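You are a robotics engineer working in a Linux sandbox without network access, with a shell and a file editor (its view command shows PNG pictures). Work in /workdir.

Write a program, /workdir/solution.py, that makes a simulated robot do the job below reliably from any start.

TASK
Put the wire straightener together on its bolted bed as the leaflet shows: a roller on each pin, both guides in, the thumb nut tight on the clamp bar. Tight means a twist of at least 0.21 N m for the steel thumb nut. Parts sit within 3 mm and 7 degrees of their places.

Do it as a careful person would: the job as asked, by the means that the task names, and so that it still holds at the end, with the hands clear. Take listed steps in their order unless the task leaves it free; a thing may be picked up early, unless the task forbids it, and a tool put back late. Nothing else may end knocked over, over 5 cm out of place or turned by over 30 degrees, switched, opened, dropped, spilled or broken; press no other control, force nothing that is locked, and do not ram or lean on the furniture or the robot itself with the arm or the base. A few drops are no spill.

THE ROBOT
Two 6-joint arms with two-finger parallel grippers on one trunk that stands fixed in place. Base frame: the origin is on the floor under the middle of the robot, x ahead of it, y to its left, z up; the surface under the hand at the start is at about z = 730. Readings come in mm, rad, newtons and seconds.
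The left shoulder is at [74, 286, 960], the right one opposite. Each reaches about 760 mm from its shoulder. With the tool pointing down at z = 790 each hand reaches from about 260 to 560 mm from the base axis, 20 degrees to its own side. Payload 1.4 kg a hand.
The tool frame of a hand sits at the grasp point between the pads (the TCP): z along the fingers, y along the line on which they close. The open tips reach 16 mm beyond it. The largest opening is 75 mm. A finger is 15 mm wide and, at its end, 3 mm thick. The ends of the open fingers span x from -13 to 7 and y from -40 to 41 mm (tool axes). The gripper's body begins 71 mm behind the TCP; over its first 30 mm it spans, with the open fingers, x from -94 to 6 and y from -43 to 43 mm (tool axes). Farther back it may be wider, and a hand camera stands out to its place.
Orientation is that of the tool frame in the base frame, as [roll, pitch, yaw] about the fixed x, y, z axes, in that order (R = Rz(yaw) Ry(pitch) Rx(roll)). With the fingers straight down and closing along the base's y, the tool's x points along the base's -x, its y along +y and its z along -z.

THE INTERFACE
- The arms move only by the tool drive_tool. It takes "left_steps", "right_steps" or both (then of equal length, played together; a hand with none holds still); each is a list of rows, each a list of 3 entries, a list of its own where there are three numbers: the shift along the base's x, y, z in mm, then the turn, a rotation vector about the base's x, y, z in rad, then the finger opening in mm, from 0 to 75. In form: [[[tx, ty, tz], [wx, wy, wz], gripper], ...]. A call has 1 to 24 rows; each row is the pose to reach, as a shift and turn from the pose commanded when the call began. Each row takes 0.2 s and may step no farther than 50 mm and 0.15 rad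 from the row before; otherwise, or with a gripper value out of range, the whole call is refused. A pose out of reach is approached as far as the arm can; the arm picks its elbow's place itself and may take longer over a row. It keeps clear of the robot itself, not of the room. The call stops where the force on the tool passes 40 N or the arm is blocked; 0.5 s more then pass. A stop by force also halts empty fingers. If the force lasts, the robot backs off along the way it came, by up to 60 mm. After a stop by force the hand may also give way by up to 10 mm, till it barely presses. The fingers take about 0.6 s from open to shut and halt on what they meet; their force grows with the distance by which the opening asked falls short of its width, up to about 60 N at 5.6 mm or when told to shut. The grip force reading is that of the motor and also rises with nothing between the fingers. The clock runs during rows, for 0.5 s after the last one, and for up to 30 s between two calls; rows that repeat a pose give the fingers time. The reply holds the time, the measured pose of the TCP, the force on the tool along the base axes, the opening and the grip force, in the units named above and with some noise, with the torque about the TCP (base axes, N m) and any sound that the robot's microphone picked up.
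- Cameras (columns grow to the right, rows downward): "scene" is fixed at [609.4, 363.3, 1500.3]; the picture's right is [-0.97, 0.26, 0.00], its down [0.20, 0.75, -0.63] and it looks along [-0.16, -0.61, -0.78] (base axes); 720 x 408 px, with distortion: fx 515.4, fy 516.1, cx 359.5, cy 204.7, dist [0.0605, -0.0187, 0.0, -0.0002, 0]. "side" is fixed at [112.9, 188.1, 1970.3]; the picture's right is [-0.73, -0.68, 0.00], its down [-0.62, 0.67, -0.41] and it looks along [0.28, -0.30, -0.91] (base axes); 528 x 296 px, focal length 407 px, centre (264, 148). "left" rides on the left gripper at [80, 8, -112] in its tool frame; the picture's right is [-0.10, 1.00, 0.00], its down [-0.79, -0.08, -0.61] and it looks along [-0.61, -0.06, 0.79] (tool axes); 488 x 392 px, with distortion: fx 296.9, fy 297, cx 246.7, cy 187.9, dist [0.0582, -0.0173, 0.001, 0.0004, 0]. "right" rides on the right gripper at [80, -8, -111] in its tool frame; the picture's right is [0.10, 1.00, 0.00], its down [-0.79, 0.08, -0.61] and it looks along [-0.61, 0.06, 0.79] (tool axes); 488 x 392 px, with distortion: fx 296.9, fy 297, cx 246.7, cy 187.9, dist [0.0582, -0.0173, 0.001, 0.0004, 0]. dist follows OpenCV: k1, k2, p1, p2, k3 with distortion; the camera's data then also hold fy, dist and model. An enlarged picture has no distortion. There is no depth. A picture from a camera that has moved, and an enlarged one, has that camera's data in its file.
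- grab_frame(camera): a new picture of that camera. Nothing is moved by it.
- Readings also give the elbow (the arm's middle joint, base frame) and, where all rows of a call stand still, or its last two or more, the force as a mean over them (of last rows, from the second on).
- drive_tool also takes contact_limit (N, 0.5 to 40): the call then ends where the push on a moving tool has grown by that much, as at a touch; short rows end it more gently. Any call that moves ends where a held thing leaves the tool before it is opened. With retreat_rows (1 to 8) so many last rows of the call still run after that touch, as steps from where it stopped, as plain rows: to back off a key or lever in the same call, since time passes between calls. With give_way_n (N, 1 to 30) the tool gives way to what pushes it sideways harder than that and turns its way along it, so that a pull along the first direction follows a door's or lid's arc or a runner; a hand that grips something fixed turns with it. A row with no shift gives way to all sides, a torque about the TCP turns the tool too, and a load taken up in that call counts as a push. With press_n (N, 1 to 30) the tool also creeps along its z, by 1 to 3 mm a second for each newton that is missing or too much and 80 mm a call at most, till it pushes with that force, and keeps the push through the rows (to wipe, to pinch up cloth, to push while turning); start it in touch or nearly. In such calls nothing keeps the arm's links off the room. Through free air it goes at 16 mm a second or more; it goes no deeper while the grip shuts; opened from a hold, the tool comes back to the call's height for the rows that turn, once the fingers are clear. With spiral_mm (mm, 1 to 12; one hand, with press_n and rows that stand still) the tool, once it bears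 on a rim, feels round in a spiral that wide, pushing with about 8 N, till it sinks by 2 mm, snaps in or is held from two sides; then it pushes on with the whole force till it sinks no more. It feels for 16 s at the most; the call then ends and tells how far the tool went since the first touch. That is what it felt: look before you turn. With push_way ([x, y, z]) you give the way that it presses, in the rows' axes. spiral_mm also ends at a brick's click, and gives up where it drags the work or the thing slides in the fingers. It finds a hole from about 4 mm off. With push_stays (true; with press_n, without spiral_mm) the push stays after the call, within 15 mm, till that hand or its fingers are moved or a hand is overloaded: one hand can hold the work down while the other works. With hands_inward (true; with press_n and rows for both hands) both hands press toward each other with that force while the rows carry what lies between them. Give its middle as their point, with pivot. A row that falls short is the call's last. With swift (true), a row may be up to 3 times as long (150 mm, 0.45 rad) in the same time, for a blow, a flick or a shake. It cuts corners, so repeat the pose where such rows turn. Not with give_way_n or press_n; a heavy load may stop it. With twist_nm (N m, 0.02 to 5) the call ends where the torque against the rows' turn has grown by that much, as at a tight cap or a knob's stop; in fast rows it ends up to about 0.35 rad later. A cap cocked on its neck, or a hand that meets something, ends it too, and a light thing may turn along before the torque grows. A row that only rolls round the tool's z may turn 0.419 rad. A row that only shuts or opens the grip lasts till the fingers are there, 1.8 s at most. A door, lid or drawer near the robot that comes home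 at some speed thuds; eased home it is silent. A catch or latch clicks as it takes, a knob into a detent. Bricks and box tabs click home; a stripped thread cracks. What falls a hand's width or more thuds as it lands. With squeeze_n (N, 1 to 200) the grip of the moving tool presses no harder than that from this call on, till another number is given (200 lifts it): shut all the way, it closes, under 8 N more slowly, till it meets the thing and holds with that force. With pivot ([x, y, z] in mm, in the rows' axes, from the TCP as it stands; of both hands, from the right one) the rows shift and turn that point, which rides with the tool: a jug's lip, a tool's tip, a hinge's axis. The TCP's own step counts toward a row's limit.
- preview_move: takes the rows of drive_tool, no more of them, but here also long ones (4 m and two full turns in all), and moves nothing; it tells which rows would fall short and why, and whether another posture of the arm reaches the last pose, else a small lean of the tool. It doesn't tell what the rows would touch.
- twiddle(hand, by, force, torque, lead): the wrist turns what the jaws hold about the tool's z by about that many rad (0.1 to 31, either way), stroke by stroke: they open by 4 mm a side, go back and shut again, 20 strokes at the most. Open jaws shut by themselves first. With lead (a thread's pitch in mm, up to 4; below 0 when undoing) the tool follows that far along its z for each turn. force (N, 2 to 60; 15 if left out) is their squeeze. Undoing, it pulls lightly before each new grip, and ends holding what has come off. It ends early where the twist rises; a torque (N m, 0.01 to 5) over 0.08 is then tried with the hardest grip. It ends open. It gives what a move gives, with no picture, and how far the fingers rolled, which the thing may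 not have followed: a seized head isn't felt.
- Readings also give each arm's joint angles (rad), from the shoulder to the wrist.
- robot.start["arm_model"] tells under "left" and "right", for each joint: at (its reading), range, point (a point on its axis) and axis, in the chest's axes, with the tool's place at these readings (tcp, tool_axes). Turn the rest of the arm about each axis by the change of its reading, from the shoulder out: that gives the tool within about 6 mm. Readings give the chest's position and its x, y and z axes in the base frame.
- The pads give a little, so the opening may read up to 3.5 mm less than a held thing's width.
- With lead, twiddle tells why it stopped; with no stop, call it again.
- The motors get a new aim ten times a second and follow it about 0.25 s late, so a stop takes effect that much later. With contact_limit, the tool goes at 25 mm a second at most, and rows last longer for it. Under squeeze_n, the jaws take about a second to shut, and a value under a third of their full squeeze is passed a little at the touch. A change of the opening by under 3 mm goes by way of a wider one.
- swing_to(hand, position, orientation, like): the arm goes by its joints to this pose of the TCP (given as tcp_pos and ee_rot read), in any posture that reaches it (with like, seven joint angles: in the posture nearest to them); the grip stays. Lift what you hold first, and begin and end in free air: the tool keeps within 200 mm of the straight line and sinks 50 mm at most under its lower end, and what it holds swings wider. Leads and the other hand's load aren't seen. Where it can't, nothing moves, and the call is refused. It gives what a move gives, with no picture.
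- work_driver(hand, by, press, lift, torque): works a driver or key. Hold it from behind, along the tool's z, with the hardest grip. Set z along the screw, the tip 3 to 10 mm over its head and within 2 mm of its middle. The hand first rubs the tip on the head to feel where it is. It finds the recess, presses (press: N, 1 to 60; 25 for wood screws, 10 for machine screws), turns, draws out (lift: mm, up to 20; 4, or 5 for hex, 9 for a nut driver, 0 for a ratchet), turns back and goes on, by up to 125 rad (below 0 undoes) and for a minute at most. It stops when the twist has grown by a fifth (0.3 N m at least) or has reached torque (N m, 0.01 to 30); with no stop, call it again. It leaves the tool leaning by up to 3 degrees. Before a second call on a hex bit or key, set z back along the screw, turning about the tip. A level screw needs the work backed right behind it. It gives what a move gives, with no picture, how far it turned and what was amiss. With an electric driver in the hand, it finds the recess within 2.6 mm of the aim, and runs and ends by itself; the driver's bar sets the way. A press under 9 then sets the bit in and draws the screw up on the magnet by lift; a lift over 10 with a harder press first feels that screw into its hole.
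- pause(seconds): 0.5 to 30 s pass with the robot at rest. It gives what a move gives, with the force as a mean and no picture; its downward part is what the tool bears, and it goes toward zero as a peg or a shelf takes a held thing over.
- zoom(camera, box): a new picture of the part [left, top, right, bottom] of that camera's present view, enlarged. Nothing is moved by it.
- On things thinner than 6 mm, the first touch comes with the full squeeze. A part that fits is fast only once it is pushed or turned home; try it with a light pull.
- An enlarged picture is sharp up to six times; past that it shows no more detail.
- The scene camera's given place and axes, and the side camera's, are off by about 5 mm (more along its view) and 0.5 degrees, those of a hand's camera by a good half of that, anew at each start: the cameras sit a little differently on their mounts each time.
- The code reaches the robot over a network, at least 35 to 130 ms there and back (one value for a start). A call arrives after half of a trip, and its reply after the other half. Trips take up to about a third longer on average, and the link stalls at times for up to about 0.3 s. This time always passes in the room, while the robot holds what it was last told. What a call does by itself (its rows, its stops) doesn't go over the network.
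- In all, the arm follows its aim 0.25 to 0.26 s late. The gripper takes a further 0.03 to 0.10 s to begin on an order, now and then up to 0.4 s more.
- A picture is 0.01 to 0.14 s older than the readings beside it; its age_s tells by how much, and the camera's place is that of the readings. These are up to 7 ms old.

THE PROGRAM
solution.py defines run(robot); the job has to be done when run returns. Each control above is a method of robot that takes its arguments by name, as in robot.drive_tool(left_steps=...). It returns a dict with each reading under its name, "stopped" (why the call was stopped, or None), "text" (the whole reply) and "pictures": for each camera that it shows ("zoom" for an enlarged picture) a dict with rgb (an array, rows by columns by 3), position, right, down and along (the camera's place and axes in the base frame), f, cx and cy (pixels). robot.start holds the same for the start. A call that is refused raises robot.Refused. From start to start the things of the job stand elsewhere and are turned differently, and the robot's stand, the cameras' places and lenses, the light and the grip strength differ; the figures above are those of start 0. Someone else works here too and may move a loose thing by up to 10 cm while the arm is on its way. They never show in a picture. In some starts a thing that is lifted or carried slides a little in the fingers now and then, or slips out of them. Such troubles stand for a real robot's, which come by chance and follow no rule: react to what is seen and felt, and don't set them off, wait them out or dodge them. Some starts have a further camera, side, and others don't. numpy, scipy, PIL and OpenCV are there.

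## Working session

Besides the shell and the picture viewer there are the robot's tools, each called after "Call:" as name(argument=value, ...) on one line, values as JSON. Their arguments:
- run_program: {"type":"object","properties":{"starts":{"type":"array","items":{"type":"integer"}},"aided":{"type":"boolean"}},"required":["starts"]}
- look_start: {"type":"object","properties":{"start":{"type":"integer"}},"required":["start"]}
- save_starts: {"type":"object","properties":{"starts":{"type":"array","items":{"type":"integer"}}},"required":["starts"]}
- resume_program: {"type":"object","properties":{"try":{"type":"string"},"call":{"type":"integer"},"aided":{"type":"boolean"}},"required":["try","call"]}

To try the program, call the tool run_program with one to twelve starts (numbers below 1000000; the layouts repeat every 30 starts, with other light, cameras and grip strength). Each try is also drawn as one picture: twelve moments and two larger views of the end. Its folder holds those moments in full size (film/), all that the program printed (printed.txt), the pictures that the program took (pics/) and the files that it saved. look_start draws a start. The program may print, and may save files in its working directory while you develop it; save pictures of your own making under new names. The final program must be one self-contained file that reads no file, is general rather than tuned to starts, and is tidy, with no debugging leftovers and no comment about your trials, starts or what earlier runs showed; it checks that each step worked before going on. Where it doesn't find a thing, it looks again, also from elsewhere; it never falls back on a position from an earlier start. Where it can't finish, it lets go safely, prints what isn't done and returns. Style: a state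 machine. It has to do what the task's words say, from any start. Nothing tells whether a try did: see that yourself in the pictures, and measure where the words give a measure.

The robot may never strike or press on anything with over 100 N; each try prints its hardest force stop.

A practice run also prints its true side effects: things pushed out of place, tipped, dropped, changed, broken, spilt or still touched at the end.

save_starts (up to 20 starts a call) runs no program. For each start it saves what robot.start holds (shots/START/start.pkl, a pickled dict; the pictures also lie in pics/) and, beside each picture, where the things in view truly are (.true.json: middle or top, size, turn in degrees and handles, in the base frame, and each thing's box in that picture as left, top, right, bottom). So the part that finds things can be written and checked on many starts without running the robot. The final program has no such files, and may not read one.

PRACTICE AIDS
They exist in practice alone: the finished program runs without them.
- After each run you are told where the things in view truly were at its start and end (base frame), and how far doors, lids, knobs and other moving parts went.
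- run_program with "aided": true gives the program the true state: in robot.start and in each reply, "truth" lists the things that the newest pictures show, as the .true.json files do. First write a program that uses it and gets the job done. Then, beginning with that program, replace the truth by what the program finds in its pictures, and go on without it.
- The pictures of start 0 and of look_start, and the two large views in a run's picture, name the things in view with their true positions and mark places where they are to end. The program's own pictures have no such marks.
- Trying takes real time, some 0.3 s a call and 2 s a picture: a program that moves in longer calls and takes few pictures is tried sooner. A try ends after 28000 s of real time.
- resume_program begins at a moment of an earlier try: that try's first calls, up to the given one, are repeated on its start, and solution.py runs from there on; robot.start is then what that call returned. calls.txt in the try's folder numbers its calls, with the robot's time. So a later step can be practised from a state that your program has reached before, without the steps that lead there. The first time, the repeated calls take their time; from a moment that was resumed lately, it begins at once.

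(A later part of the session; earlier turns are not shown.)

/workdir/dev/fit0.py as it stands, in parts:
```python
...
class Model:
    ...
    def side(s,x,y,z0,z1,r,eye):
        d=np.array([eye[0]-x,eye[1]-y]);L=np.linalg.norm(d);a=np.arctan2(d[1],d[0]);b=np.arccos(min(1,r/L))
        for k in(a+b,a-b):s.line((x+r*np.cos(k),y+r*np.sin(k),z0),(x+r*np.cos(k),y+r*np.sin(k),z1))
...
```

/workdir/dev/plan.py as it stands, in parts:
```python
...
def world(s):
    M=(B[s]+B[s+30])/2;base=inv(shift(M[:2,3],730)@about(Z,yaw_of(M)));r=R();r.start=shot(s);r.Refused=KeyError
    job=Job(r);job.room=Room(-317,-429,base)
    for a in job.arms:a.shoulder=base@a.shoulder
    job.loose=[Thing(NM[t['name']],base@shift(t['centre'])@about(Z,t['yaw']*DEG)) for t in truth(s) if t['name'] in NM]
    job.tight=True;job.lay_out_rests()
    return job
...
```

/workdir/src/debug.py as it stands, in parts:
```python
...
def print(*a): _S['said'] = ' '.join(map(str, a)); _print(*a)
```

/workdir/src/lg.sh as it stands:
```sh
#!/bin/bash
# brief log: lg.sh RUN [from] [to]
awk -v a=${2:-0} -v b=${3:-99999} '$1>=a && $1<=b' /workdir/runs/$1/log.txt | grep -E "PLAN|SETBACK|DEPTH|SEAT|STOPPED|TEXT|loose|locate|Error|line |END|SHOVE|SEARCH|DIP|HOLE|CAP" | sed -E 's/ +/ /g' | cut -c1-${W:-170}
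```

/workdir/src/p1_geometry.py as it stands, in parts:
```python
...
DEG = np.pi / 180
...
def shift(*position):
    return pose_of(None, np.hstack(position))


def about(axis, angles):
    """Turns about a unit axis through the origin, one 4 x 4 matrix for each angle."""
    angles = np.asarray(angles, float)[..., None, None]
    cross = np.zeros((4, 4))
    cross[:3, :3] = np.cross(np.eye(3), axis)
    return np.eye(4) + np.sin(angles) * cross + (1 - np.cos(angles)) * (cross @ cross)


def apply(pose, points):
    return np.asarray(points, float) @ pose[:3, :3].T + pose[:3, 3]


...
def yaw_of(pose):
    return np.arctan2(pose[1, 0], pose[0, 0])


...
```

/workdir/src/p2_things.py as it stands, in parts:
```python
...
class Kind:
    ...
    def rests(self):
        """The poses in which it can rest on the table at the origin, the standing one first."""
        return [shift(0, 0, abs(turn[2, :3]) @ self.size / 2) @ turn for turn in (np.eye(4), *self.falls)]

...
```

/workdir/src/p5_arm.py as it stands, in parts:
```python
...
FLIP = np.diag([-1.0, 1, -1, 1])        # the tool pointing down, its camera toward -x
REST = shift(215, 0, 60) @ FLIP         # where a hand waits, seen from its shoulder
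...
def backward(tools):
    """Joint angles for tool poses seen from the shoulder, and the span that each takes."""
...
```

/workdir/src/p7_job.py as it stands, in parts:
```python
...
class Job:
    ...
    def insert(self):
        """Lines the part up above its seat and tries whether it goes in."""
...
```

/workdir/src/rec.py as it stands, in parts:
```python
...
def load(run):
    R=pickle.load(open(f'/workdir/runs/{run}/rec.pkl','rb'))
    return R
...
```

```bash
cd /workdir; sed -n 401,760p src/p7*.py; cat src/debug.py
```

```text
    def find_top(self):
        """Tells the ends of a fallen guide apart by its hole, which lies nearer the top."""
        guide = next(thing for thing in self.loose if thing.top_unknown)
        arm = min(self.arms, key=lambda arm: norm(arm.shoulder[:3, 3] - guide.at))
        self.plan = Plan(arm=arm, thing=guide)
        toward = np.arctan2(*(guide.at - arm.shoulder[:3, 3])[1::-1])
        flat = abs(guide.pose[2, 0]) > 0.7
        azimuth = 0 if flat else np.clip(wrap(yaw_of(guide.pose) - toward, np.pi) / DEG, -70, 70)
        for tilt in (5, 15) if flat else (25, 15):
            self.overlook(arm, guide.at, azimuth, tilt, distance=55)
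            lead = hole_lead(self.sight_thing(arm, guide, 14), guide.pose)
            if abs(lead) > 0.04:
                guide.pose = guide.pose @ about(X, np.pi * (lead < 0))
                guide.top_unknown = False
                return State.CHOOSE
        raise Setback("the guide's hole does not show")

    # ---- the states: taking a part

    def approach(self):
        """Brings the hand over the part and finds the part with the hand's camera."""
        arm, thing = self.plan.arm, self.plan.thing
        tool = thing.pose @ self.plan.grip
        back = (CARRY_HEIGHT - apply(tool, FINGERTIP)[:, 2].min()) / -tool[2, 2]
        self.bring(arm, tool @ shift(0, 0, -back), self.plan.width + PICK_ROOM)
        before = thing.pose
        self.sight_thing(arm, thing, 14)
        change = between(before, thing.pose)
        if norm(change[:2]) > 8 or norm(change[3:]) > 12 * DEG:
            self.setbacks[self.next_seat] += 0.3
            thing.pose = shift(0, 0, -change[2]) @ thing.pose
            return State.CHOOSE
        return State.GRASP

    def grasp(self):
        """Looks again from just above the part, takes it and lifts it."""
        arm, thing, grip = self.plan.arm, self.plan.thing, self.plan.grip
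        bite = thing.corners[:, 2].max() - apply(thing.pose @ grip, FINGERTIP)[:, 2].min()
        arm.glide(shift(0, 0, bite + 6) @ thing.pose @ grip, 20)
        self.sight_thing(arm, thing, 5)
        tool = thing.pose @ grip
        arm.settle(shift(0, 0, bite + 2) @ tool, apply(tool, PINCH), 1.8)
        arm.settle(tool, apply(tool, PINCH), 1.3, 8, 2)
        self.hold = inv(arm.tool) @ thing.pose
        self.hold = shift(0, -self.hold[1, 3], 0) @ self.hold
        arm.set_fingers(0, squeeze_n=60)
        if not self.holding(arm):
            raise Setback(f"the fingers missed the {thing.kind.name}")
        self.loose.remove(thing)
        arm.load = apply(self.hold, thing.kind.corners)
        if thing.kind is PIN:
            arm.glide(shift(0, 0, 18) @ tool, 5, 0, False)
        arm.glide(arm.clear(tool, self.room), 20, 0)
        return State.CARRY

    def carry(self):
        """Takes the part over its seat or its stopover."""
        arm, seat = self.plan.arm, self.plan.seat
        if not self.holding(arm):
            raise Setback(f"the {seat.kind.name} slipped out")
        if seat.kind is NUT and seat in self.seats:
            self.plan.goal = self.plan.goal @ about(Z, self.sweep(arm, self.plan.goal, self.plan.grip)[1])
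        arm.travel(self.goal_tool(0), self.room)
        if seat not in self.seats:
            return State.SET_DOWN
        self.sight_bed(arm)
        self.probe = Search({BLOCK: (0.7, 6), ROLLER: 0.6}.get(seat.kind, 1.2))
        return State.INSERT

    def set_down(self):
        """Sets the part down on the table, to take it again with another grip."""
        arm, thing = self.plan.arm, self.plan.thing
        self.sight_hold(arm)
        if self.hold_changed():
            return self.replan(self.next_seat)
        arm.glide(self.goal_tool(-8), 20)
        arm.trace([self.goal_tool(-8), self.goal_tool(3)])
        thing.pose = self.plan.seat.pose
        self.loose.append(thing)
        self.let_go(arm, self.plan.width + RELEASE_ROOM, thing.kind.bite + 6)
        return State.CHOOSE if self.setbacks[self.next_seat] <= MOST_SETBACKS else State.FINISH

    # ---- the states: fitting a part

    def insert(self):
        """Lines the part up above its seat and tries whether it goes in."""
        arm, seat = self.plan.arm, self.plan.seat
        self.sight_hold(arm)
        if self.hold_changed():
            arm.glide(arm.clear(arm.tool, self.room), 20)
            return self.replan(seat)
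        arm.glide(self.goal_tool(-13), 12)
        view = self.sight_bed(arm)
        if seat.host:
            self.sight_host(view, seat)
        if arm.links_for(self.goal_tool(0))[1] > LONGEST_SPAN:
            raise Setback(f"the {seat.kind.name}'s place is out of this hand's reach")
        aim = self.probe.aim
        arm.glide(self.goal_tool(-8, aim), 4)
        arm.glide(self.goal_tool(-3, aim), 4)
        arm.trace([self.goal_tool(-3, aim), self.goal_tool(7.5, aim)])
        depth, landing = self.sight_depth(arm)
        if depth > 2.5:
            return {BLOCK: State.LOWER_BLOCK, BAR: State.LOWER_BAR, NUT: State.THREAD}.get(seat.kind, State.LOWER)
        self.probe.missed(landing)
        arm.glide(self.goal_tool(-14, aim), 8)
        if self.probe.misses >= MOST_MISSES:
            raise Setback(f"the {seat.kind.name} does not go in")
        return State.INSERT

    def lower(self):
        """Takes a pin, a roller or a guide on down."""
        arm = self.plan.arm
        aside = self.eased_aside(arm)
        arm.trace([self.goal_tool(7, aside), self.goal_tool(self.plan.seat.depth + 2.5, aside)], 3)
        return State.RELEASE

    def lower_block(self):
        """Dips one end of the block between the end guides and draws it against its guide, so that
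        the other end clears the other guide when the fingers open."""
        arm, mouth = self.plan.arm, self.plan.seat.mouth
        level = self.goal_tool(0, (self.eased_aside(arm)[0], 0))
        ways = np.array([[motion(np.r_[end * out - Z * depth, np.cross(Z, end) * dip * DEG],
                                 mouth + end * BLOCK.size[0] / 2) @ level
                          for out, depth, dip in ((0, 7, 0), (-3.5, 8, 3), (-3.5, 15, 7), (10, 15, 7))]
                         for end in (Y, -Y)])
        way = ways[effort(arm, shift(0, 0, 5) @ ways[:, -2], arm.gap, self.obstacles()).argmin()]
        arm.trace(way[:3])
        for deeper in (0, 3, 6, 9):
            dipped, drawn = shift(0, 0, -deeper) @ way[2:]
            if deeper:
                arm.trace([shift(0, 0, 3) @ dipped, dipped])
            if apply(self.sight_load(arm), BLOCK.corners)[:, 2].min() < END_GUIDE_TOP - 3.5:
                arm.trace([dipped, drawn])
                return State.RELEASE
        raise Setback("the slide block jams in its channel")

    def lower_bar(self):
        """Takes the bar down the stud, and turns it a little where it comes to rest on a lug."""
        arm = self.plan.arm
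        aside, stud = self.eased_aside(arm), self.plan.seat.mouth

        def turned(angle, depth):
            return motion(np.r_[0, 0, 0, Z * angle * DEG], stud) @ self.goal_tool(depth, aside)

        last = turned(0, 7)
        for angle in (0, 2.5, -2.5, 5, -5):
            arm.trace([last, turned(angle, 17), turned(angle, 26.5)], 3)
            last = turned(angle, 26.5)
            if self.sight_depth(arm)[0] > 21.3:
                arm.trace([last, turned(0, 27.5)])
                return State.RELEASE
        raise Setback("the clamp bar does not go between the lugs")

    def thread(self):
        """Starts the nut on the stud's thread."""
        arm = self.plan.arm
        grip = inv(self.hold)
        pose = self.goal_tool(8.5, self.eased_aside(arm)) @ self.hold
        arm.trace([arm.tool, pose @ grip])
        self.swing(arm, pose, grip, 0, self.sweep(arm, pose, grip)[0], shut=True)
        return State.RELEASE

    def release(self):
        """Lets go of the part in its seat and draws the hand back."""
        seat, thing = self.plan.seat, self.plan.thing
        if not self.holding(self.plan.arm):
            raise Setback(f"the {seat.kind.name} slipped out")
        seat.thing, thing.pose = thing, seat.place
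        self.let_go(self.plan.arm, self.plan.width + RELEASE_ROOM, seat.kind.bite + 4)
        return State.CHECK

    def check(self):
        """Looks whether the part sits in its place."""
        arm, seat, thing = self.plan.arm, self.plan.seat, self.plan.seat.thing
        found = self.examine(arm, seat)
        off = between(seat.place, found.pose)
        if seated(seat, found):
            if seat.kind is NUT:
                thing.pose = shift(STUD, found.pose[2, 3])
            seat.checked = True
            for each in self.arms:
                each.shunned = []
            return State.CHOOSE
        if found.support > 0.4 and seat.kind is BLOCK and abs(off[0]) < 2 and off[2] < 8 \
                and self.setbacks[seat] < MOST_SETBACKS:
            self.setbacks[seat] += 0.5
            thing.pose = found.pose
            return State.SHOVE
        seat.thing = None
        self.fallen.add(seat.kind)
        if found.support < 0.5:
            raise Setback(f"the {seat.kind.name} is not in its place")
        self.note_setback()
        thing.pose = found.pose
        self.loose.append(thing)
        return State.CHOOSE

    def shove(self):
        """Slides the block off the end guide on which one of its ends has come to rest."""
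        arm, seat, thing = self.plan.arm, self.plan.seat, self.plan.seat.thing
        downhill = Y * np.sign(thing.pose[1, 2])
        level = Thing(BLOCK, seat.at_depth(seat.depth))
        choices = pick_choices([arm], level, self.obstacles(thing))
        for choice in choices:
            choice.costs += (level.pose @ choice.grips)[:, :3, 3] @ downhill / 8
        plan = best_plan(choices, thing, seat, self.obstacles(thing))
        if not plan.arm:
            raise Setback("the slide block rests on an end guide")
        tool = shift(0, 0, -3) @ level.pose @ plan.grip
        self.bring(arm, tool, plan.width + RELEASE_ROOM)
        arm.glide(shift(0, 0, 13) @ tool)
        self.sight_bed(arm)
        arm.glide(shift(0, 0, 7) @ tool, 4)
        arm.trace([shift(0, 0, 7) @ tool, tool])
        arm.set_fingers(0, squeeze_n=20)
        arm.trace([tool, shift(downhill * (abs(thing.at[1]) + 12)) @ tool])
        thing.pose = seat.place
        self.let_go(arm, plan.width + RELEASE_ROOM, 10)
        return State.CHECK

    # ---- the states: the thumb nut

    def sweep(self, arm, pose, grip):
        """The least and the most that the nut can be turned from a pose with one grip on it."""
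        turns = np.arange(-140, 141, 5) * DEG
        solids = self.obstacles(next(seat.thing for seat in self.seats if seat.kind is NUT))
        cost = effort(arm, pose @ about(Z, turns) @ grip, NUT_OPENING + 3, solids, 8)
        blocked, best = np.r_[-1, np.flatnonzero(cost > 7), len(turns)], cost.argmin()
        if cost[best] > 7:
            return 0.0, 0.0
        return turns[blocked[blocked < best].max() + 1], turns[blocked[blocked > best].min() - 1]

    def swing(self, arm, pose, grip, start, end, shut):
        """Takes the hand round the stud from one turn to another; if shut, down the thread too.
        Gives the twist with which the nut bears against that."""
        turns = start + (end - start) * eased(rows_needed(np.r_[0, 0, 0, 0, 0, end - start], 1, 0.14))
        arm.follow([shift(0, 0, shut * THREAD_PITCH * (turn - start) / (2 * np.pi))
                    @ pose @ about(Z, turn) @ grip for turn in turns], 2 if shut else 1, not shut)
        force = self.room.base[:3, :3] @ arm.reply[arm.side + "_wrist_force"]
        return arm.reply[arm.side + "_moment"][2] + np.cross(arm.tool[:3, 3] - pose[:3, 3], force)[2] / 1000

    def widest_sweep(self, seat):
        """The arm and the grip that turn the nut the farthest in a stroke, and that stroke."""
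        found = []
        tools = next(grips(Thing(NUT, seat.pose)))[1][:len(TILTS)]
        for arm, tool, tilt in ((arm, *pair) for arm in self.arms for pair in zip(tools, TILTS)):
            grip = about(Z, np.arctan2(*(seat.mouth - arm.shoulder[:3, 3])[1::-1])) @ inv(seat.pose) @ tool
            low, high = self.sweep(arm, seat.pose, grip)
            found.append((high - low - 2 * abs(tilt) + 30 * DEG * (arm is self.plan.arm), arm, grip, low, high))
        return max(found, key=lambda sweep: sweep[0] if sweep[4] > sweep[3] else -np.inf)[1:]

    def tighten(self):
        """Runs the nut down stroke by stroke, and at the end by short steps until it is tight."""
        seat = self.next_seat
        nut = seat.thing
        arm, grip, low, high = self.widest_sweep(seat)
        self.plan = Plan(0, arm, NUT.size[0], grip, seat.pose, nut, seat)
        self.bring(arm, nut.pose @ about(Z, high) @ grip, NUT_OPENING)
        arm.glide(shift(0, 0, 16) @ nut.pose @ about(Z, high) @ grip)
        self.sight_bed(arm)
        arm.settle(nut.pose @ about(Z, high) @ grip, nut.at, 2)
        drop, twists, rise = THREAD_PITCH * (high - low) / (2 * np.pi), [0.08], 0
        for stroke in range(int(14 / max(drop, 0.1))):
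            if stroke % 3 == 0:
                self.sight_nut(arm, nut, 1 if stroke == 0 else 0.5)
            left = nut.at[2] - seat.pose[2, 3] - drop
            arm.set_fingers(0, squeeze_n=50)
            if not self.holding(arm):
                raise Setback("the fingers missed the thumb nut")
            steps = int((high - low) / (28 * DEG)) + 1 if left < 0.8 or rise > 0.15 else 1
            turns = np.linspace(high, low, steps + 1)
            for start, end in zip(turns, turns[1:]):
                twist = self.swing(arm, nut.pose, grip, start, end, shut=True)
                last, rise = rise, twist - min(np.median(twists), 0.15)
                twists.append(twist)
                nut.pose = shift(0, 0, THREAD_PITCH * (end - start) / (2 * np.pi)) @ nut.pose
                if left < 2.5 and (rise > NUT_TWIST or min(last, rise) > NUT_HELD_TWIST):
                    self.tight, nut.pose = True, seat.pose
                    self.let_go(arm, NUT_OPENING, NUT.bite + 4)
                    return State.CHOOSE
            arm.set_fingers(NUT_OPENING)
            self.swing(arm, nut.pose, grip, low, high, shut=False)
        raise Setback("the thumb nut does not get tight")

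    def sight_nut(self, arm, nut, trust):
        """Measures how far down the stud the nut is."""
        self.sight_bed(arm)
        view = self.hand_view(arm, nut.corners + 3 * Z).behind(self.solids(nut))
        found = fit(view, NUT.shape, nut.pose, spread(1.5, 2, 1, 1), (8, 5, 3, 2, 1.4, 1))
        if found.support > 0.5:
            nut.pose = shift(STUD, nut.at[2] + trust * (found.pose[2, 3] - nut.at[2]))

    # ---- the states: ending

    def inspect(self):
        """Looks over the finished straightener; its topmost parts vouch for those beneath."""
        arm = self.plan.arm
        self.overlook(arm, RAIL_TOP * Z, 0)
        for seat in self.seats:
            if seat.kind in (ROLLER, GUIDE) and not seated(seat, self.examine(arm, seat)):
                seat.checked = False
                return State.CHOOSE
        return State.FINISH

    def recover(self):
        """Gets the hand clear after a setback: with its part to a stopover, or else empty."""
        arm, setbacks = self.plan.arm, self.setbacks[self.next_seat]
        if setbacks > MOST_SETBACKS + 4 or setbacks > MOST_SETBACKS and not (arm and len(arm.load)):
            return State.FINISH
        if self.room is None:
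            return State.LOCATE
        if min(len(each.sightings) for each in self.arms) < 3:
            return State.CALIBRATE
        if arm and len(arm.load) and self.holding(arm):
            arm.glide(arm.clear(arm.tool, self.room), 12)
            return self.replan(None)
        if arm and arm.parked is None:
            if len(arm.load):
                self.fallen.add(self.plan.thing.kind)
                self.plan.thing.pose = arm.tool @ self.hold
            self.let_go(arm, arm.opening or arm.gap + RELEASE_ROOM, 10)
        return State.SURVEY

    def finish(self):
        """Tells what is not done, and takes the hands clear."""
        for seat in self.seats:
            if not seat.checked:
                print(f"Not done: a {seat.kind.name} is not in its place.")
        if not self.tight:
            print("Not done: the thumb nut is not tight.")
        for arm in self.arms if self.room else ():
            if arm.parked is None:
                self.let_go(arm, arm.opening or arm.gap + RELEASE_ROOM, 10)
                self.park(arm, arm.rests[-1])
        return State.DONE


def seated(seat, found):
    """Whether a fit has a part in its seat. The nut may still be up on its thread."""
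    off = between(seat.place, found.pose)
    height = 9.5 if seat.kind is NUT else 2.6
    return (found.support > 0.42 and found.shown > 0.3 and norm(off[:2]) < 2.8
            and -2.8 < off[2] < height and norm(off[3:5]) < 2.5 * DEG)


def run(robot):
    Job(robot).work()


# ---- dev only
import os, pickle, time, traceback
np.set_printoptions(precision=1, suppress=True, linewidth=200)
_L = open('log.txt', 'w', buffering=1); _REC = []; _S = dict(n=0, t=0, truth=[], job=None, pic=None)
_print = print
def log(*a): _print(f"{_S['n']:4d} {_S['t']:6.1f}", *a, file=_L)
def _tw(t): return f"[{t[0]:.1f} {t[1]:.1f} {t[2]:.1f} | {t[3]/DEG:.1f} {t[4]/DEG:.1f} {t[5]/DEG:.1f}]"
def _pp(T): return f"({T[0,3]:.1f} {T[1,3]:.1f} {T[2,3]:.1f} yaw {yaw_of(T)/DEG:.0f} lean {np.arccos(min(1,abs(T[2,2])))/DEG:.1f})"
class _Robot:
    def __init__(s, r): s._r = r; s.start = r.start; s.Refused = r.Refused
    def __getattr__(s, name):
        def call(**k):
            r = getattr(s._r, name)(**k); _S['n'] += 1; _S['t'] = r.get('time_s', _S['t'])
            if r.get('truth'): _S['truth'] = r['truth']
            if r.get('pictures'): _S['pic'] = _S['n'] + 1
            if r.get('stopped'): log('  STOPPED', r['stopped'])
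            for l in r['text'].split('\n'):
                if any(w in l.lower() for w in ('reach', 'would meet', 'sound', 'heard', 'thud', 'click', 'crack', 'felt', 'fell')): log('  TEXT', l[:300])
            _S['text'] = r['text']
            return r
        return call
def _slim(v):
    v = copy.copy(v); v.soft = None; v.rgb = None; return v.__dict__ | dict(screens=[(s.corners, s.planes) for s in v.screens])
def _name(shape): return next((k for k, v in globals().items() if getattr(v, 'shape', None) is shape), 'BED' if shape is BED else 'other')
_depth = [0]
def _wrapfit():
    global fit, locate, find_camera
    f0, l0, c0 = fit, locate, find_camera
    def fit(view, shape, guess, doubt, *a, **k):
        r = f0(view, shape, guess, doubt, *a, **k)
        if not _depth[0] and _S['job'] and _S['state'] != 'survey':
            log('  fit', _name(shape), f'pic {_S["pic"]} sup {r.support:.2f} shown {r.shown:.2f}', _tw(between(guess, r.pose)), 'sd', _tw(np.minimum(r.doubt, 99)))
            _REC.append(dict(pic=_S['pic'], view=_slim(view), shape=_name(shape), guess=guess, pose=r.pose, doubt=doubt, args=(a, k), support=r.support))
        return r
    def locate(view, kind, poses, *a, **k):
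        _depth[0] += 1; r = l0(view, kind, poses, *a, **k); _depth[0] -= 1
        if _S['state'] != 'survey':
            log('  locate', kind.name, f'pic {_S["pic"]} score {r.score:.2f}', _tw(between(poses[len(poses) // 2], r.pose)), _pp(r.pose))
            _REC.append(dict(pic=_S['pic'], view=_slim(view), shape=_name(kind.shape), guess=poses[len(poses) // 2], pose=r.pose, support=r.score))
        return r
    def find_camera(view, doubt, wide=False):
        before = view.pose; _depth[0] += 1; r = c0(view, doubt, wide); _depth[0] -= 1
        log('  camera', f'pic {_S["pic"]} wide {wide} sup {r.support:.2f} shown {r.shown:.2f}', _tw(twist_of(inv(r.pose), apply(before, (0, 0, 135)))), 'sd', _tw(np.minimum(r.doubt, 99)))
        _REC.append(dict(pic=_S['pic'], view=_slim(view), shape='BED', guess=np.eye(4), pose=np.eye(4), before=before, support=r.support))
        return r
_wrapfit()
def _wrapmove(name):
    f0 = getattr(Arm, name)
    def f(self, goal, *a, **k):
        r = f0(self, goal, *a, **k)
        if name == 'travel': goal = self.clear(goal, *a, **k)
        log('  ' + name, self.side[0], _pp(goal), 'miss', _tw(twist_of(self.tool @ inv(goal), apply(goal, PINCH))), 'F', np.array(self.reply[self.side + '_wrist_force']), 'gap', self.gap)
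        return r
    setattr(Arm, name, f)
for _n in ('travel', 'glide'): _wrapmove(_n)
def _wrapfingers():
    f0 = Arm.set_fingers
    def f(self, opening, **k):
        t = self.tool; r = f0(self, opening, **k)
        log('  fingers', opening, '->', self.gap, self.reply[self.side + '_grasp_force'], 'N, hand moved', _tw(between(t, self.tool))); return r
    Arm.set_fingers = f
_wrapfingers()
def _true(job, kinds=None):
    out = []
    for t in _S['truth']:
        if kinds is None or kinds.split()[-1] in t['name']:
            out.append(f"{t['name'].split()[-1]} {apply(job.room.base, t['centre'])} yaw {t['yaw'] + yaw_of(job.room.base) / DEG:.0f} tilt {t['tilt']}")
    return out
def _truth(job, name, at=None):
    near = [t for t in _S['truth'] if name.split()[-1] in t['name']]
    near = sorted(near, key=lambda t: norm(apply(job.room.base, t['centre'])[:2] - (job.plan.arm.tool[:2, 3] if at is None else at)))[:1]
    return [f"truth {apply(job.room.base, t['centre'])} yaw {t['yaw'] + yaw_of(job.room.base) / DEG:.0f} tilt {t['tilt']}" for t in near]
def _wrapjob():
    d0, s0, w0, h0 = Job.sight_depth, Job.sight_seat, Job.swing, Job.sight_hold
    def sight_depth(self, arm):
        r = d0(self, arm); k = self.plan.seat.kind; P = arm.tool @ self.hold
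        log('  DEPTH', k.name.split()[-1], f'try {self.probe.misses} aim', self.probe.aim, f'seen {r[0]:.1f}', r[1], f'kin {self.plan.seat.rim + k.size[2] / 2 - P[2, 3]:.1f}', *_truth(self, k.name)); return r
    def sight_seat(self, view, seat):
        _depth[0] += 1; r = s0(self, view, seat); _depth[0] -= 1
        log('  SEAT', seat.kind.name.split()[-1], f'pic {_S["pic"]} sup {r.support:.2f} shown {r.shown:.2f}', _tw(between(seat.place, r.pose)), f'ev {r.evidence:.0f}', seated(seat, r), *_truth(self, seat.kind.name, seat.place[:2, 3]))
        _REC.append(dict(pic=_S['pic'], view=_slim(view.behind(BED.solids + self.solids(seat.thing))), shape=_name(seat.kind.shape), guess=seat.place, pose=r.pose, support=r.support)); return r
    def swing(self, arm, pose, grip, a, b, shut):
        r = w0(self, arm, pose, grip, a, b, shut)
        if shut: log('  NUT', f'{a / DEG:.0f}..{b / DEG:.0f} z {pose[2, 3]:.1f} Mz {r:.2f}', _tw(twist_of(arm.tool @ inv(pose @ about(Z, b) @ grip), pose[:3, 3])), 'gap', arm.gap, *_truth(self, 'nut'))
        return r
    def sight_hold(self, arm):
        global fit
        f1, got, before = fit, [], self.hold
        def fit(view, *a, **k): r = f1(view, *a, **k); got.append((r, view)); return r
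        _depth[0] += 1
        try: h0(self, arm)
        finally: fit = f1; _depth[0] -= 1
        log('  HOLD', self.plan.thing.kind.name.split()[-1], f'pic {_S["pic"]} sups', ' '.join(f'{r.support:.2f}/{r.evidence:.0f}' for r, _ in got), 'change', _tw(between(before, self.hold)), 'now', _pp(arm.tool @ self.hold), *_truth(self, self.plan.thing.kind.name))
        _REC.append(dict(pic=_S['pic'], view=_slim(got[0][1]), shape=_name(self.plan.thing.kind.shape), guess=before, pose=self.hold, support=got[0][0].support, hold=True))
    Job.sight_depth, Job.sight_seat, Job.swing, Job.sight_hold = sight_depth, sight_seat, swing, sight_hold
_wrapjob()
def _wrapmore():
    global hole_lead
    h0, l0 = hole_lead, Job.sight_load
    def hole_lead(view, pose):
        r = h0(view, pose); log('  HOLE', f'pic {_S["pic"]} lead {r:.3f}', pose[:3, 2]); return r
    def sight_load(self, arm):
        r = l0(self, arm)
        if _S['state'] == 'lower_block': log('  DIP', f'{apply(r, BLOCK.corners)[:, 2].min():.1f}', _pp(r), *_truth(self, 'block'))
        return r
    Job.sight_load = sight_load
_wrapmore()
def run(robot):
    robot = _Robot(robot); _S['state'] = 'survey'; t0 = time.process_time()
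    job = _S['job'] = Job(robot)
    if 'prepare' in globals(): prepare(job)
    state = State.LOCATE
    try:
        while state is not State.DONE:
            if _S['t'] > globals().get('CAP', 1700) and state is not State.FINISH: log('CAP'); print('time cap'); state = State.FINISH
            _S['state'] = 'survey' if state in (State.LOCATE, State.SEARCH) else state.name.lower(); log(state.name, f'cpu {time.process_time() - t0:.0f}')
            plan = job.plan; new = job.step(state)
            if new is State.RECOVER: log('  SETBACK', _S.get('said'), *(_truth(job, plan.thing.kind.name) if plan.thing else []))
            if state in (State.SURVEY, State.SEARCH): log('  loose', *[f'{t.kind.name.split()[-1][:3]}{"" if t.pose[2, 2] > .99 else "~"} {t.at[0]:.0f},{t.at[1]:.0f} {t.score:.2f};' for t in job.loose])
            if job.plan is not plan and job.plan.grip is not None:
                p = job.plan; log('  PLAN', p.thing.kind.name, p.arm.side, f'cost {p.cost:.1f} width {p.width:.0f} pick', _pp(p.thing.pose @ p.grip), 'place', _pp(p.goal @ p.grip), 'seat' if p.seat in job.seats else 'STOPOVER')
            if state in (State.APPROACH,) and _S['truth']: log('  ', *_truth(job, job.plan.thing.kind.name))
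            if state is State.CALIBRATE: [log('  ERRORS', a.side, a.errors[:6] / DEG, a.errors[6:9]) for a in job.arms]
            if state is State.INSPECT: pickle.dump([(s.kind.name, s.place, s.thing and s.thing.pose) for s in job.seats], open('seats.pkl', 'wb'))
            state = new
    except Exception:
        log(traceback.format_exc()); print(traceback.format_exc()[-600:])
    pickle.dump(_REC, open('rec.pkl', 'wb')); log('END', f'cpu {time.process_time() - t0:.0f}')
def print(*a): _S['said'] = ' '.join(map(str, a)); _print(*a)
```

```bash
cd /workdir; ls runs | tail -20; W=190 src/lg.sh 022_start9 0 400 | head -90; cat src/x_roller.py; cat dev/plan.py; cat src/lib.py
```

```text
018_start0
018_start1
018_start7
019_start0
019_start7
020_start0
020_start1
020_start12
020_start2
020_start4
020_start5
020_start7
020_start9
021_start0
021_start4
022_start1
022_start5
022_start7
022_start9
023_start4
 3 4.0 STOPPED stopped in row 13 (right hand): the arm was blocked; the commanded pose is now the measured one
 3 4.0 SETBACK Setback in CALIBRATE: stopped in row 13 (right hand): the arm was blocked; the commanded pose is now the measured one
 4 5.2 STOPPED stopped in row 3 (right hand): the arm was blocked; the commanded pose is now the measured one
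 4 5.2 SETBACK Setback in CALIBRATE: stopped in row 3 (right hand): the arm was blocked; the commanded pose is now the measured one
 5 6.6 STOPPED stopped in row 4 (right hand): the arm was blocked (forearm on something outside); the commanded pose is now the measured one
 5 6.6 SETBACK Setback in CALIBRATE: stopped in row 4 (right hand): the arm was blocked (forearm on something outside); the commanded pose is now the measured one
 6 7.8 STOPPED stopped in row 3 (right hand): the arm was blocked (forearm on something outside); the commanded pose is now the measured one
 6 7.8 SETBACK Setback in CALIBRATE: stopped in row 3 (right hand): the arm was blocked (forearm on something outside); the commanded pose is now the measured one
 7 9.1 STOPPED stopped in row 3 (right hand): the arm was blocked; the commanded pose is now the measured one
 7 9.1 SETBACK Setback in CALIBRATE: stopped in row 3 (right hand): the arm was blocked; the commanded pose is now the measured one
 8 10.4 STOPPED stopped in row 4 (right hand): the arm was blocked (forearm on something outside); the commanded pose is now the measured one
 8 10.4 SETBACK Setback in CALIBRATE: stopped in row 4 (right hand): the arm was blocked (forearm on something outside); the commanded pose is now the measured one
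 9 11.2 TEXT right hand out of reach, approached as far as the arm can: row 1 (row 1: joint 4 at its end (1 is at the shoulder); short by 14.0 mm and 0.052 rad)
 9 11.2 SETBACK Setback in CALIBRATE: the right arm falls short
 10 12.1 TEXT right hand out of reach, approached as far as the arm can: row 1 (row 1: joint 4 at its end (1 is at the shoulder); short by 14.0 mm and 0.035 rad)
 10 12.1 SETBACK Setback in CALIBRATE: the right arm falls short
 11 13.0 TEXT right hand out of reach, approached as far as the arm can: row 1 (row 1: joint 4 at its end (1 is at the shoulder); short by 13.0 mm and 0.035 rad)
 11 13.0 SETBACK Setback in CALIBRATE: the right arm falls short
 17 22.6 TEXT right hand out of reach, approached as far as the arm can: row 1 (row 1: joint 4 at its end (1 is at the shoulder); short by 14.0 mm and 0.052 rad)
 17 22.6 END cpu 1
CAP = 900
def prepare(job):
    pins = [s for s in job.seats if s.kind is PIN and not s.host][:2]
    job.seats = pins + [s for s in job.seats if s.host in pins]
    job.tight = True
    i0 = Job.insert
    rng = np.random.default_rng(1)
    def insert(self):
        arm, seat = self.plan.arm, self.plan.seat
        if seat.kind is not ROLLER or getattr(seat, 'tested', False): return i0(self)
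        seat.tested = True
        for k in range(10):
            self.sight_hold(arm) if k % 3 == 0 else None
            arm.glide(self.goal_tool(-13), 12)
            view = self.sight_bed(arm); self.sight_host(view, seat)
            aim = rng.normal(0, 0.7, 2) * (k > 1)
            arm.glide(self.goal_tool(-8, aim), 4); arm.glide(self.goal_tool(-3, aim), 4)
            arm.trace([self.goal_tool(-3, aim), self.goal_tool(7.5, aim)])
            log('  X peck'); depth, landing = self.sight_depth(arm)
            if depth < 2.5 and k % 2 == 0:
                arm.trace([self.goal_tool(7.5, aim), self.goal_tool(12, aim)])
                log('  X deeper'); depth, landing = self.sight_depth(arm)
                if depth < 2.5:
                    to = aim - landing * 1.5 - 2.5 * landing / norm(landing)
                    arm.trace([self.goal_tool(12, aim), self.goal_tool(9, to)], 1.5)
                    log('  X slide'); depth, landing = self.sight_depth(arm)
            elif depth < 2.5:
                to = aim - landing * 1.5 - 1.5 * landing / norm(landing)
                arm.trace([self.goal_tool(7.5, aim), self.goal_tool(7.5, to)], 1.5)
                log('  X slide0'); depth, landing = self.sight_depth(arm)
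                if depth < 2.5:
                    arm.trace([self.goal_tool(7.5, to)] + [self.goal_tool(7.5, aim + p) for p in polygon(3, 8)] + [self.goal_tool(7.5, aim)], 1.5)
                    log('  X circle'); depth, landing = self.sight_depth(arm)
            arm.glide(self.goal_tool(-14, aim), 8)
        return State.INSERT
    Job.insert = insert
    Job.inspect = lambda self: State.FINISH
import sys;sys.path.insert(0,'/workdir/src')
from lib import *
B=pickle.load(open('/workdir/dev/beds.pkl','rb'))
NM={'slide block':BLOCK,'grooved roller':ROLLER,'wire guide':GUIDE,'clamp bar':BAR,'steel thumb nut':NUT,'pin rack':RACK,'axle pin':PIN}
class R:pass
def world(s):
    M=(B[s]+B[s+30])/2;base=inv(shift(M[:2,3],730)@about(Z,yaw_of(M)));r=R();r.start=shot(s);r.Refused=KeyError
    job=Job(r);job.room=Room(-317,-429,base)
    for a in job.arms:a.shoulder=base@a.shoulder
    job.loose=[Thing(NM[t['name']],base@shift(t['centre'])@about(Z,t['yaw']*DEG)) for t in truth(s) if t['name'] in NM]
    job.tight=True;job.lay_out_rests()
    return job
tilt=lambda T:round(np.arctan2(-T[2,0],-T[2,2])/DEG)
def play(job,only=None):
    out=[]
    while job.next_seat:
        seat=job.next_seat
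        if only and seat.kind not in only:
            t=next(t for t in job.loose if t.kind is seat.kind);job.loose.remove(t);seat.thing=t;t.pose=seat.pose;seat.checked=True;continue
        t0=time.time()
        try:job.choose()
        except Setback as e:out.append(f'FAIL {seat.kind.name}');t=next(t for t in job.loose if t.kind is seat.kind);job.loose.remove(t);seat.thing=t;t.pose=seat.pose;seat.checked=True;continue
        p=job.plan;n=seat.kind.name.split()[-1][:3]
        if p.seat is seat:
            out.append(f'{n}:{p.arm.side[0]}{tilt(p.thing.pose@p.grip)}>{tilt(p.goal@p.grip)}/{p.cost:.0f}');job.loose.remove(p.thing);seat.thing=p.thing;p.thing.pose=seat.pose;seat.checked=True
        else:
            out.append(f'[{n} {p.arm.side[0]} w{p.width:.0f} {tilt(p.thing.pose@p.grip)}>{tilt(p.goal@p.grip)} {p.thing.at[0]:.0f},{p.thing.at[1]:.0f}->{p.goal[0,3]:.0f},{p.goal[1,3]:.0f}{"" if upright(p.seat.pose) else "~"} /{p.cost:.0f} {time.time()-t0:.0f}s]');p.thing.pose=p.seat.pose
    return out
if __name__=='__main__':
  for s in map(int,sys.argv[1].split(',')):
    job=world(s);print(s,*play(job,None if len(sys.argv)>2 else (BLOCK,BAR,NUT,GUIDE)),end=" ")
    seat=job.seats[2];job.plan=Plan();keep=job.seats;job.seats=keep[:3];arm,g,lo,hi=job.widest_sweep(seat);print('sweep',arm.side[0],tilt(g),round((hi-lo)/DEG),flush=True)
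"""dev only: load all source parts into one namespace"""
import glob,pickle,json,time,sys,os
for _f in sorted(glob.glob('/workdir/src/p[0-9]*.py')): exec(compile(open(_f).read(),_f,'exec'))
np.set_printoptions(precision=2,suppress=True,linewidth=170)
def mosaic(ims,cols,out='/tmp/a.png',W=None):
    if W: ims=[cv2.resize(i,(W,int(i.shape[0]*W/i.shape[1])),interpolation=cv2.INTER_AREA if W<i.shape[1] else cv2.INTER_CUBIC) for i in ims]
    h=max(i.shape[0] for i in ims);w=max(i.shape[1] for i in ims)
    rows=(len(ims)+cols-1)//cols;M=np.zeros((rows*h,cols*w,3),'u1')
    for k,i in enumerate(ims): M[k//cols*h:k//cols*h+i.shape[0],k%cols*w:k%cols*w+i.shape[1]]=i
    cv2.imwrite(out,M)
def draw(view,items,k=1,flip=False,gamma=1,text=None):
    im=(255*(view.rgb[:,:,::-1]/255.)**gamma).astype('u1');im=cv2.resize(im,None,fx=k,fy=k,interpolation=cv2.INTER_CUBIC).copy()
    for j,(shape,pose) in enumerate(items):
        for p in view.outline(shape,pose)[1]:cv2.circle(im,tuple((((p+.5)*k-.5)*16).astype(int)),10,[(0,0,255),(255,255,0),(0,255,255),(255,0,255)][j%4],-1,cv2.LINE_AA,4)
    if flip:im=im[::-1,::-1].copy()
    if text is not None:cv2.putText(im,str(text),(4,16),0,.5,(0,0,0),3);cv2.putText(im,str(text),(4,16),0,.5,(0,255,255),1)
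    return im
def shot(s): return pickle.load(open(f'/workdir/shots/{s}/start.pkl','rb'))
def truth(s): return json.load(open(f'/workdir/shots/{s}/pics/000_scene.true.json'))['things']
SHOTS=list(range(20))+list(range(30,50))
def readpose(r,h): return pose_of(Rotation.from_euler('xyz',r[h+'_ee_rot']).as_matrix(),r[h+'_tcp_pos'])
def plot(series,cols=3,size=(420,300),out='/tmp/a.png'):
    ims=[]
    for title,groups in series:
        im=np.full((size[1],size[0],3),255,'u1');al=np.vstack([np.c_[x,y] for x,y in groups]);lo,hi=al.min(0),al.max(0)+1e-9
        P=lambda p:(int(10+(p[0]-lo[0])/(hi[0]-lo[0])*(size[0]-20)),int(size[1]-10-(p[1]-lo[1])/(hi[1]-lo[1])*(size[1]-30)))
        cv2.line(im,P((lo[0],0)),P((hi[0],0)),(200,200,200));cv2.line(im,P((0,lo[1])),P((0,hi[1])),(200,200,200))
        for g,(x,y) in enumerate(groups):
            for p in zip(x,y):cv2.circle(im,P(p),2,[(200,0,0),(0,0,220),(0,150,0),(0,140,200),(180,0,180),(0,0,0)][g%6],-1)
        cv2.putText(im,f'{title} x {lo[0]:.2f}..{hi[0]:.2f} y {lo[1]:.2f}..{hi[1]:.2f}',(4,14),0,.45,(0,0,0),1);ims.append(im)
    mosaic(ims,cols,out)
```

View /workdir/runs/022_start9/film.png

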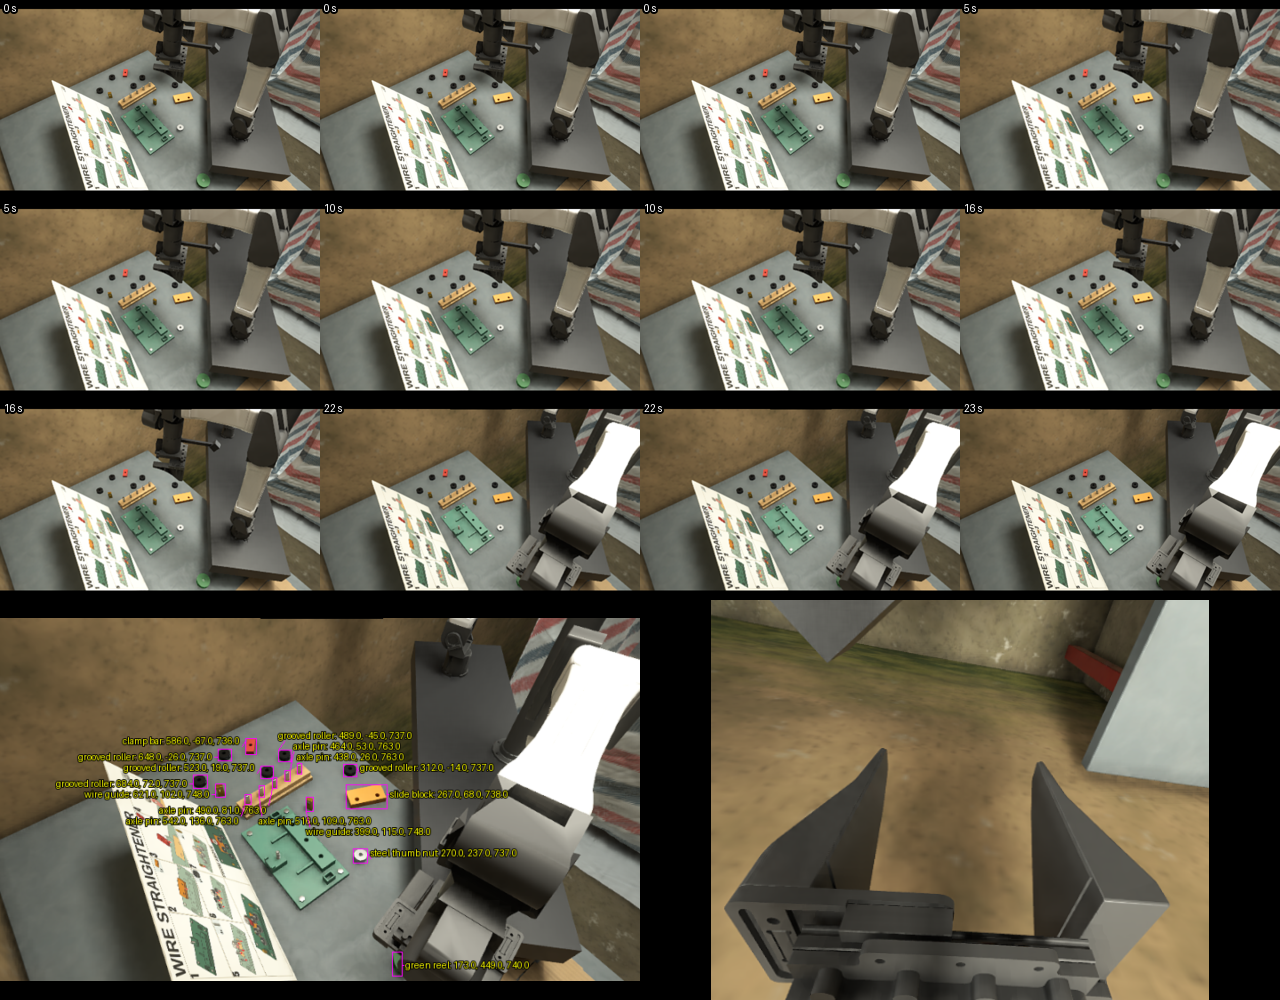

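```bash
cd /workdir; cat > /tmp/t1.py <<'E'
import sys;sys.path.insert(0,'/workdir/dev');sys.path.insert(0,'/workdir/src')
from plan import *
for s in range(20):
    job=world(s);r=job.room
    out=[s,round(yaw_of(r.base)/DEG),]
    for a in job.arms:
        out+= [a.side[0],a.shoulder[:2,3].round(), len(a.rests), 'tip', apply(a.rests[-1],(-115,0,0))[:2].round(), (a.joints).round(2)]
    print(*out)
print(backward(REST)[0])
for x in (180,200,215,230,250,280):
  print(x,[backward(shift(x,0,z)@about(Y,-t*DEG)@FLIP)[0][1:4].round(2) for z,t in ((60,0),(30,0),(60,10),(60,20))])
E
python3 /tmp/t1.py; python3 -c "
import pickle;s=pickle.load(open('/workdir/shots/9/start.pkl','rb'));print(s['arm_model']['right'])"
```

```text
0 0 l [-459.  318.] 7 tip [-294.  604.] [-0.8   0.36  1.46  1.32  0.01 -0.79] r [-458. -282.] 2 tip [-133. -339.] [0.42 0.07 1.61 1.46 0.   0.41]
1 0 l [-406.  330.] 7 tip [-241.  616.] [-0.72  0.21  1.5   1.43  0.   -0.71] r [-408. -270.] 3 tip [ -98. -383.] [0.47 0.17 1.44 1.53 0.   0.46]
2 0 l [-457.  323.] 7 tip [-293.  609.] [-0.8   0.36  1.45  1.32  0.01 -0.79] r [-456. -277.] 2 tip [-131. -334.] [-0.06  0.2   1.66  1.28  0.01 -0.07]
3 0 l [-456.  321.] 7 tip [-292.  607.] [-0.6   0.38  1.42  1.33  0.01 -0.59] r [-456. -279.] 2 tip [-131. -336.] [0.08 0.28 1.56 1.3  0.01 0.07]
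4 0 l [-463.  366.] 7 tip [-298.  651.] [-0.89  0.54  1.19  1.41 -0.01 -0.88] r [-465. -234.] 4 tip [-179. -400.] [-0.29  0.26  1.59  1.29 -0.01 -0.3 ]
5 0 l [-502.  320.] 7 tip [-336.  606.] [-0.61  0.39  1.41  1.34  0.01 -0.6 ] r [-504. -280.] 2 tip [-179. -338.] [0.29 0.25 1.6  1.29 0.01 0.28]
6 0 l [-516.  327.] 7 tip [-351.  613.] [-0.78  0.32  1.4   1.41  0.01 -0.77] r [-515. -273.] 3 tip [-205. -385.] [0.23 0.16 1.7  1.27 0.01 0.22]
7 0 l [-510.  325.] 7 tip [-343.  610.] [-0.78  0.31  1.52  1.3  -0.01 -0.77] r [-514. -275.] 2 tip [-189. -334.] [0.02 0.2  1.65 1.29 0.01 0.02]
8 0 l [-465.  369.] 7 tip [-300.  655.] [-0.77  0.29  1.55  1.3  -0.01 -0.76] r [-465. -231.] 4 tip [-180. -396.] [0.2  0.12 1.64 1.38 0.01 0.19]
9 -46 l [-219.  289.] 7 tip [100. 371.] [-0.45  0.12  1.59  1.42  0.01 -0.44] r [-648. -131.] 7 tip [-736. -449.] [0.75 0.26 1.42 1.45 0.   0.74]
10 0 l [-408.  320.] 7 tip [-243.  606.] [-0.83  0.43  1.26  1.45  0.01 -0.82] r [-408. -280.] 2 tip [ -83. -337.] [0.15 0.06 1.82 1.26 0.01 0.14]
11 0 l [-414.  328.] 7 tip [-248.  613.] [-0.82  0.4   1.4   1.34  0.01 -0.81] r [-415. -272.] 3 tip [-105. -386.] [ 0.09 -0.01  1.89  1.25  0.01  0.08]
12 0 l [-469.  316.] 7 tip [-304.  602.] [-0.59  0.36  1.45  1.32  0.01 -0.59] r [-469. -284.] 2 tip [-144. -341.] [0.32 0.29 1.55 1.3  0.01 0.31]
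13 0 l [-505.  318.] 7 tip [-340.  604.] [-0.56  0.31  1.52  1.3  -0.01 -0.55] r [-504. -282.] 2 tip [-179. -338.] [ 0.27  0.22  1.63  1.28 -0.    0.26]
14 0 l [-514.  325.] 7 tip [-349.  610.] [0.35 0.1  1.69 1.36 0.01 0.33] r [-514. -275.] 2 tip [-189. -333.] [0.22 0.15 1.72 1.26 0.01 0.21]
15 0 l [-503.  320.] 7 tip [-339.  606.] [-0.73  0.23  1.5   1.41 -0.   -0.72] r [-500. -280.] 2 tip [-175. -336.] [0.28 0.24 1.61 1.28 0.   0.28]
16 0 l [-511.  370.] 7 tip [-347.  656.] [-0.61  0.4   1.4   1.34 -0.01 -0.6 ] r [-509. -230.] 4 tip [-223. -394.] [0.21 0.14 1.73 1.27 0.01 0.21]
17 0 l [-460.  380.] 7 tip [-294.  666.] [-0.82  0.41  1.39  1.34  0.   -0.81] r [-462. -220.] 4 tip [-176. -385.] [0.17 0.09 1.56 1.49 0.01 0.16]
18 0 l [-509.  330.] 7 tip [-344.  616.] [-0.76  0.29  1.55  1.3  -0.01 -0.76] r [-510. -270.] 3 tip [-200. -383.] [0.2  0.3  1.54 1.3  0.   0.19]
19 0 l [-418.  331.] 7 tip [-252.  616.] [-0.77  0.3   1.53  1.3   0.01 -0.76] r [-419. -269.] 3 tip [-110. -383.] [0.2  0.12 1.76 1.26 0.01 0.19]
[ 0.   -0.04  1.71  1.48  0.   -0.  ]
180 [array([-0.17,  1.82,  1.49]), array([-0.18,  1.95,  1.37]), array([-0.33,  1.92,  1.37]), array([-0.49,  2.03,  1.25])]
200 [array([-0.1 ,  1.76,  1.48]), array([-0.11,  1.89,  1.36]), array([-0.25,  1.87,  1.35]), array([-0.41,  1.99,  1.22])]
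215 [array([-0.04,  1.71,  1.48]), array([-0.05,  1.83,  1.36]), array([-0.2 ,  1.83,  1.34]), array([-0.36,  1.95,  1.2 ])]
230 [array([0.02, 1.65, 1.48]), array([0.01, 1.78, 1.36]), array([-0.14,  1.78,  1.33]), array([-0.3 ,  1.92,  1.18])]
250 [array([0.09, 1.57, 1.48]), array([0.08, 1.7 , 1.36]), array([-0.07,  1.71,  1.32]), array([-0.23,  1.86,  1.16])]
280 [array([0.21, 1.43, 1.5 ]), array([0.2 , 1.57, 1.38]), array([0.05, 1.6 , 1.32]), array([-0.11,  1.77,  1.14])]
{'at': [0.74979, 0.2625, 0.0, 1.42349, 1.44915, 1.5708, 0.73775], 'range': [[-2.58309, 3.01942], [-1.53589, 2.05949], [0.0, 0.0], [0.03491, 3.05433], [-1.53589, 1.53589], [0.03491, 3.10669], [-2.05949, 2.05949]], 'point': [[60.0, -300.0, -40.9], [74.6, -286.4, 0.0], [74.6, -286.4, 0.0], [124.7, -239.7, 255.0], [307.9, -69.1, 286.4], [337.2, -41.9, 212.7], [308.4, -68.6, 177.1]], 'axis': [[0.0, 0.0, 1.0], [-0.6815, 0.7318, 0.0], [0.0, 0.0, 0.0], [-0.6815, 0.7318, 0.0], [-0.6815, 0.7318, 0.0], [-0.7318, -0.6815, -0.0065], [0.0047, 0.0044, -1.0]], 'slides': [False, False, False, False, False, False, False], 'tcp': [265.1, -68.6, 45.9], 'tool_axes': [[-0.9999, -0.012, -0.0048], [-0.012, 0.9999, 0.0044], [0.0047, 0.0044, -1.0]]}
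```

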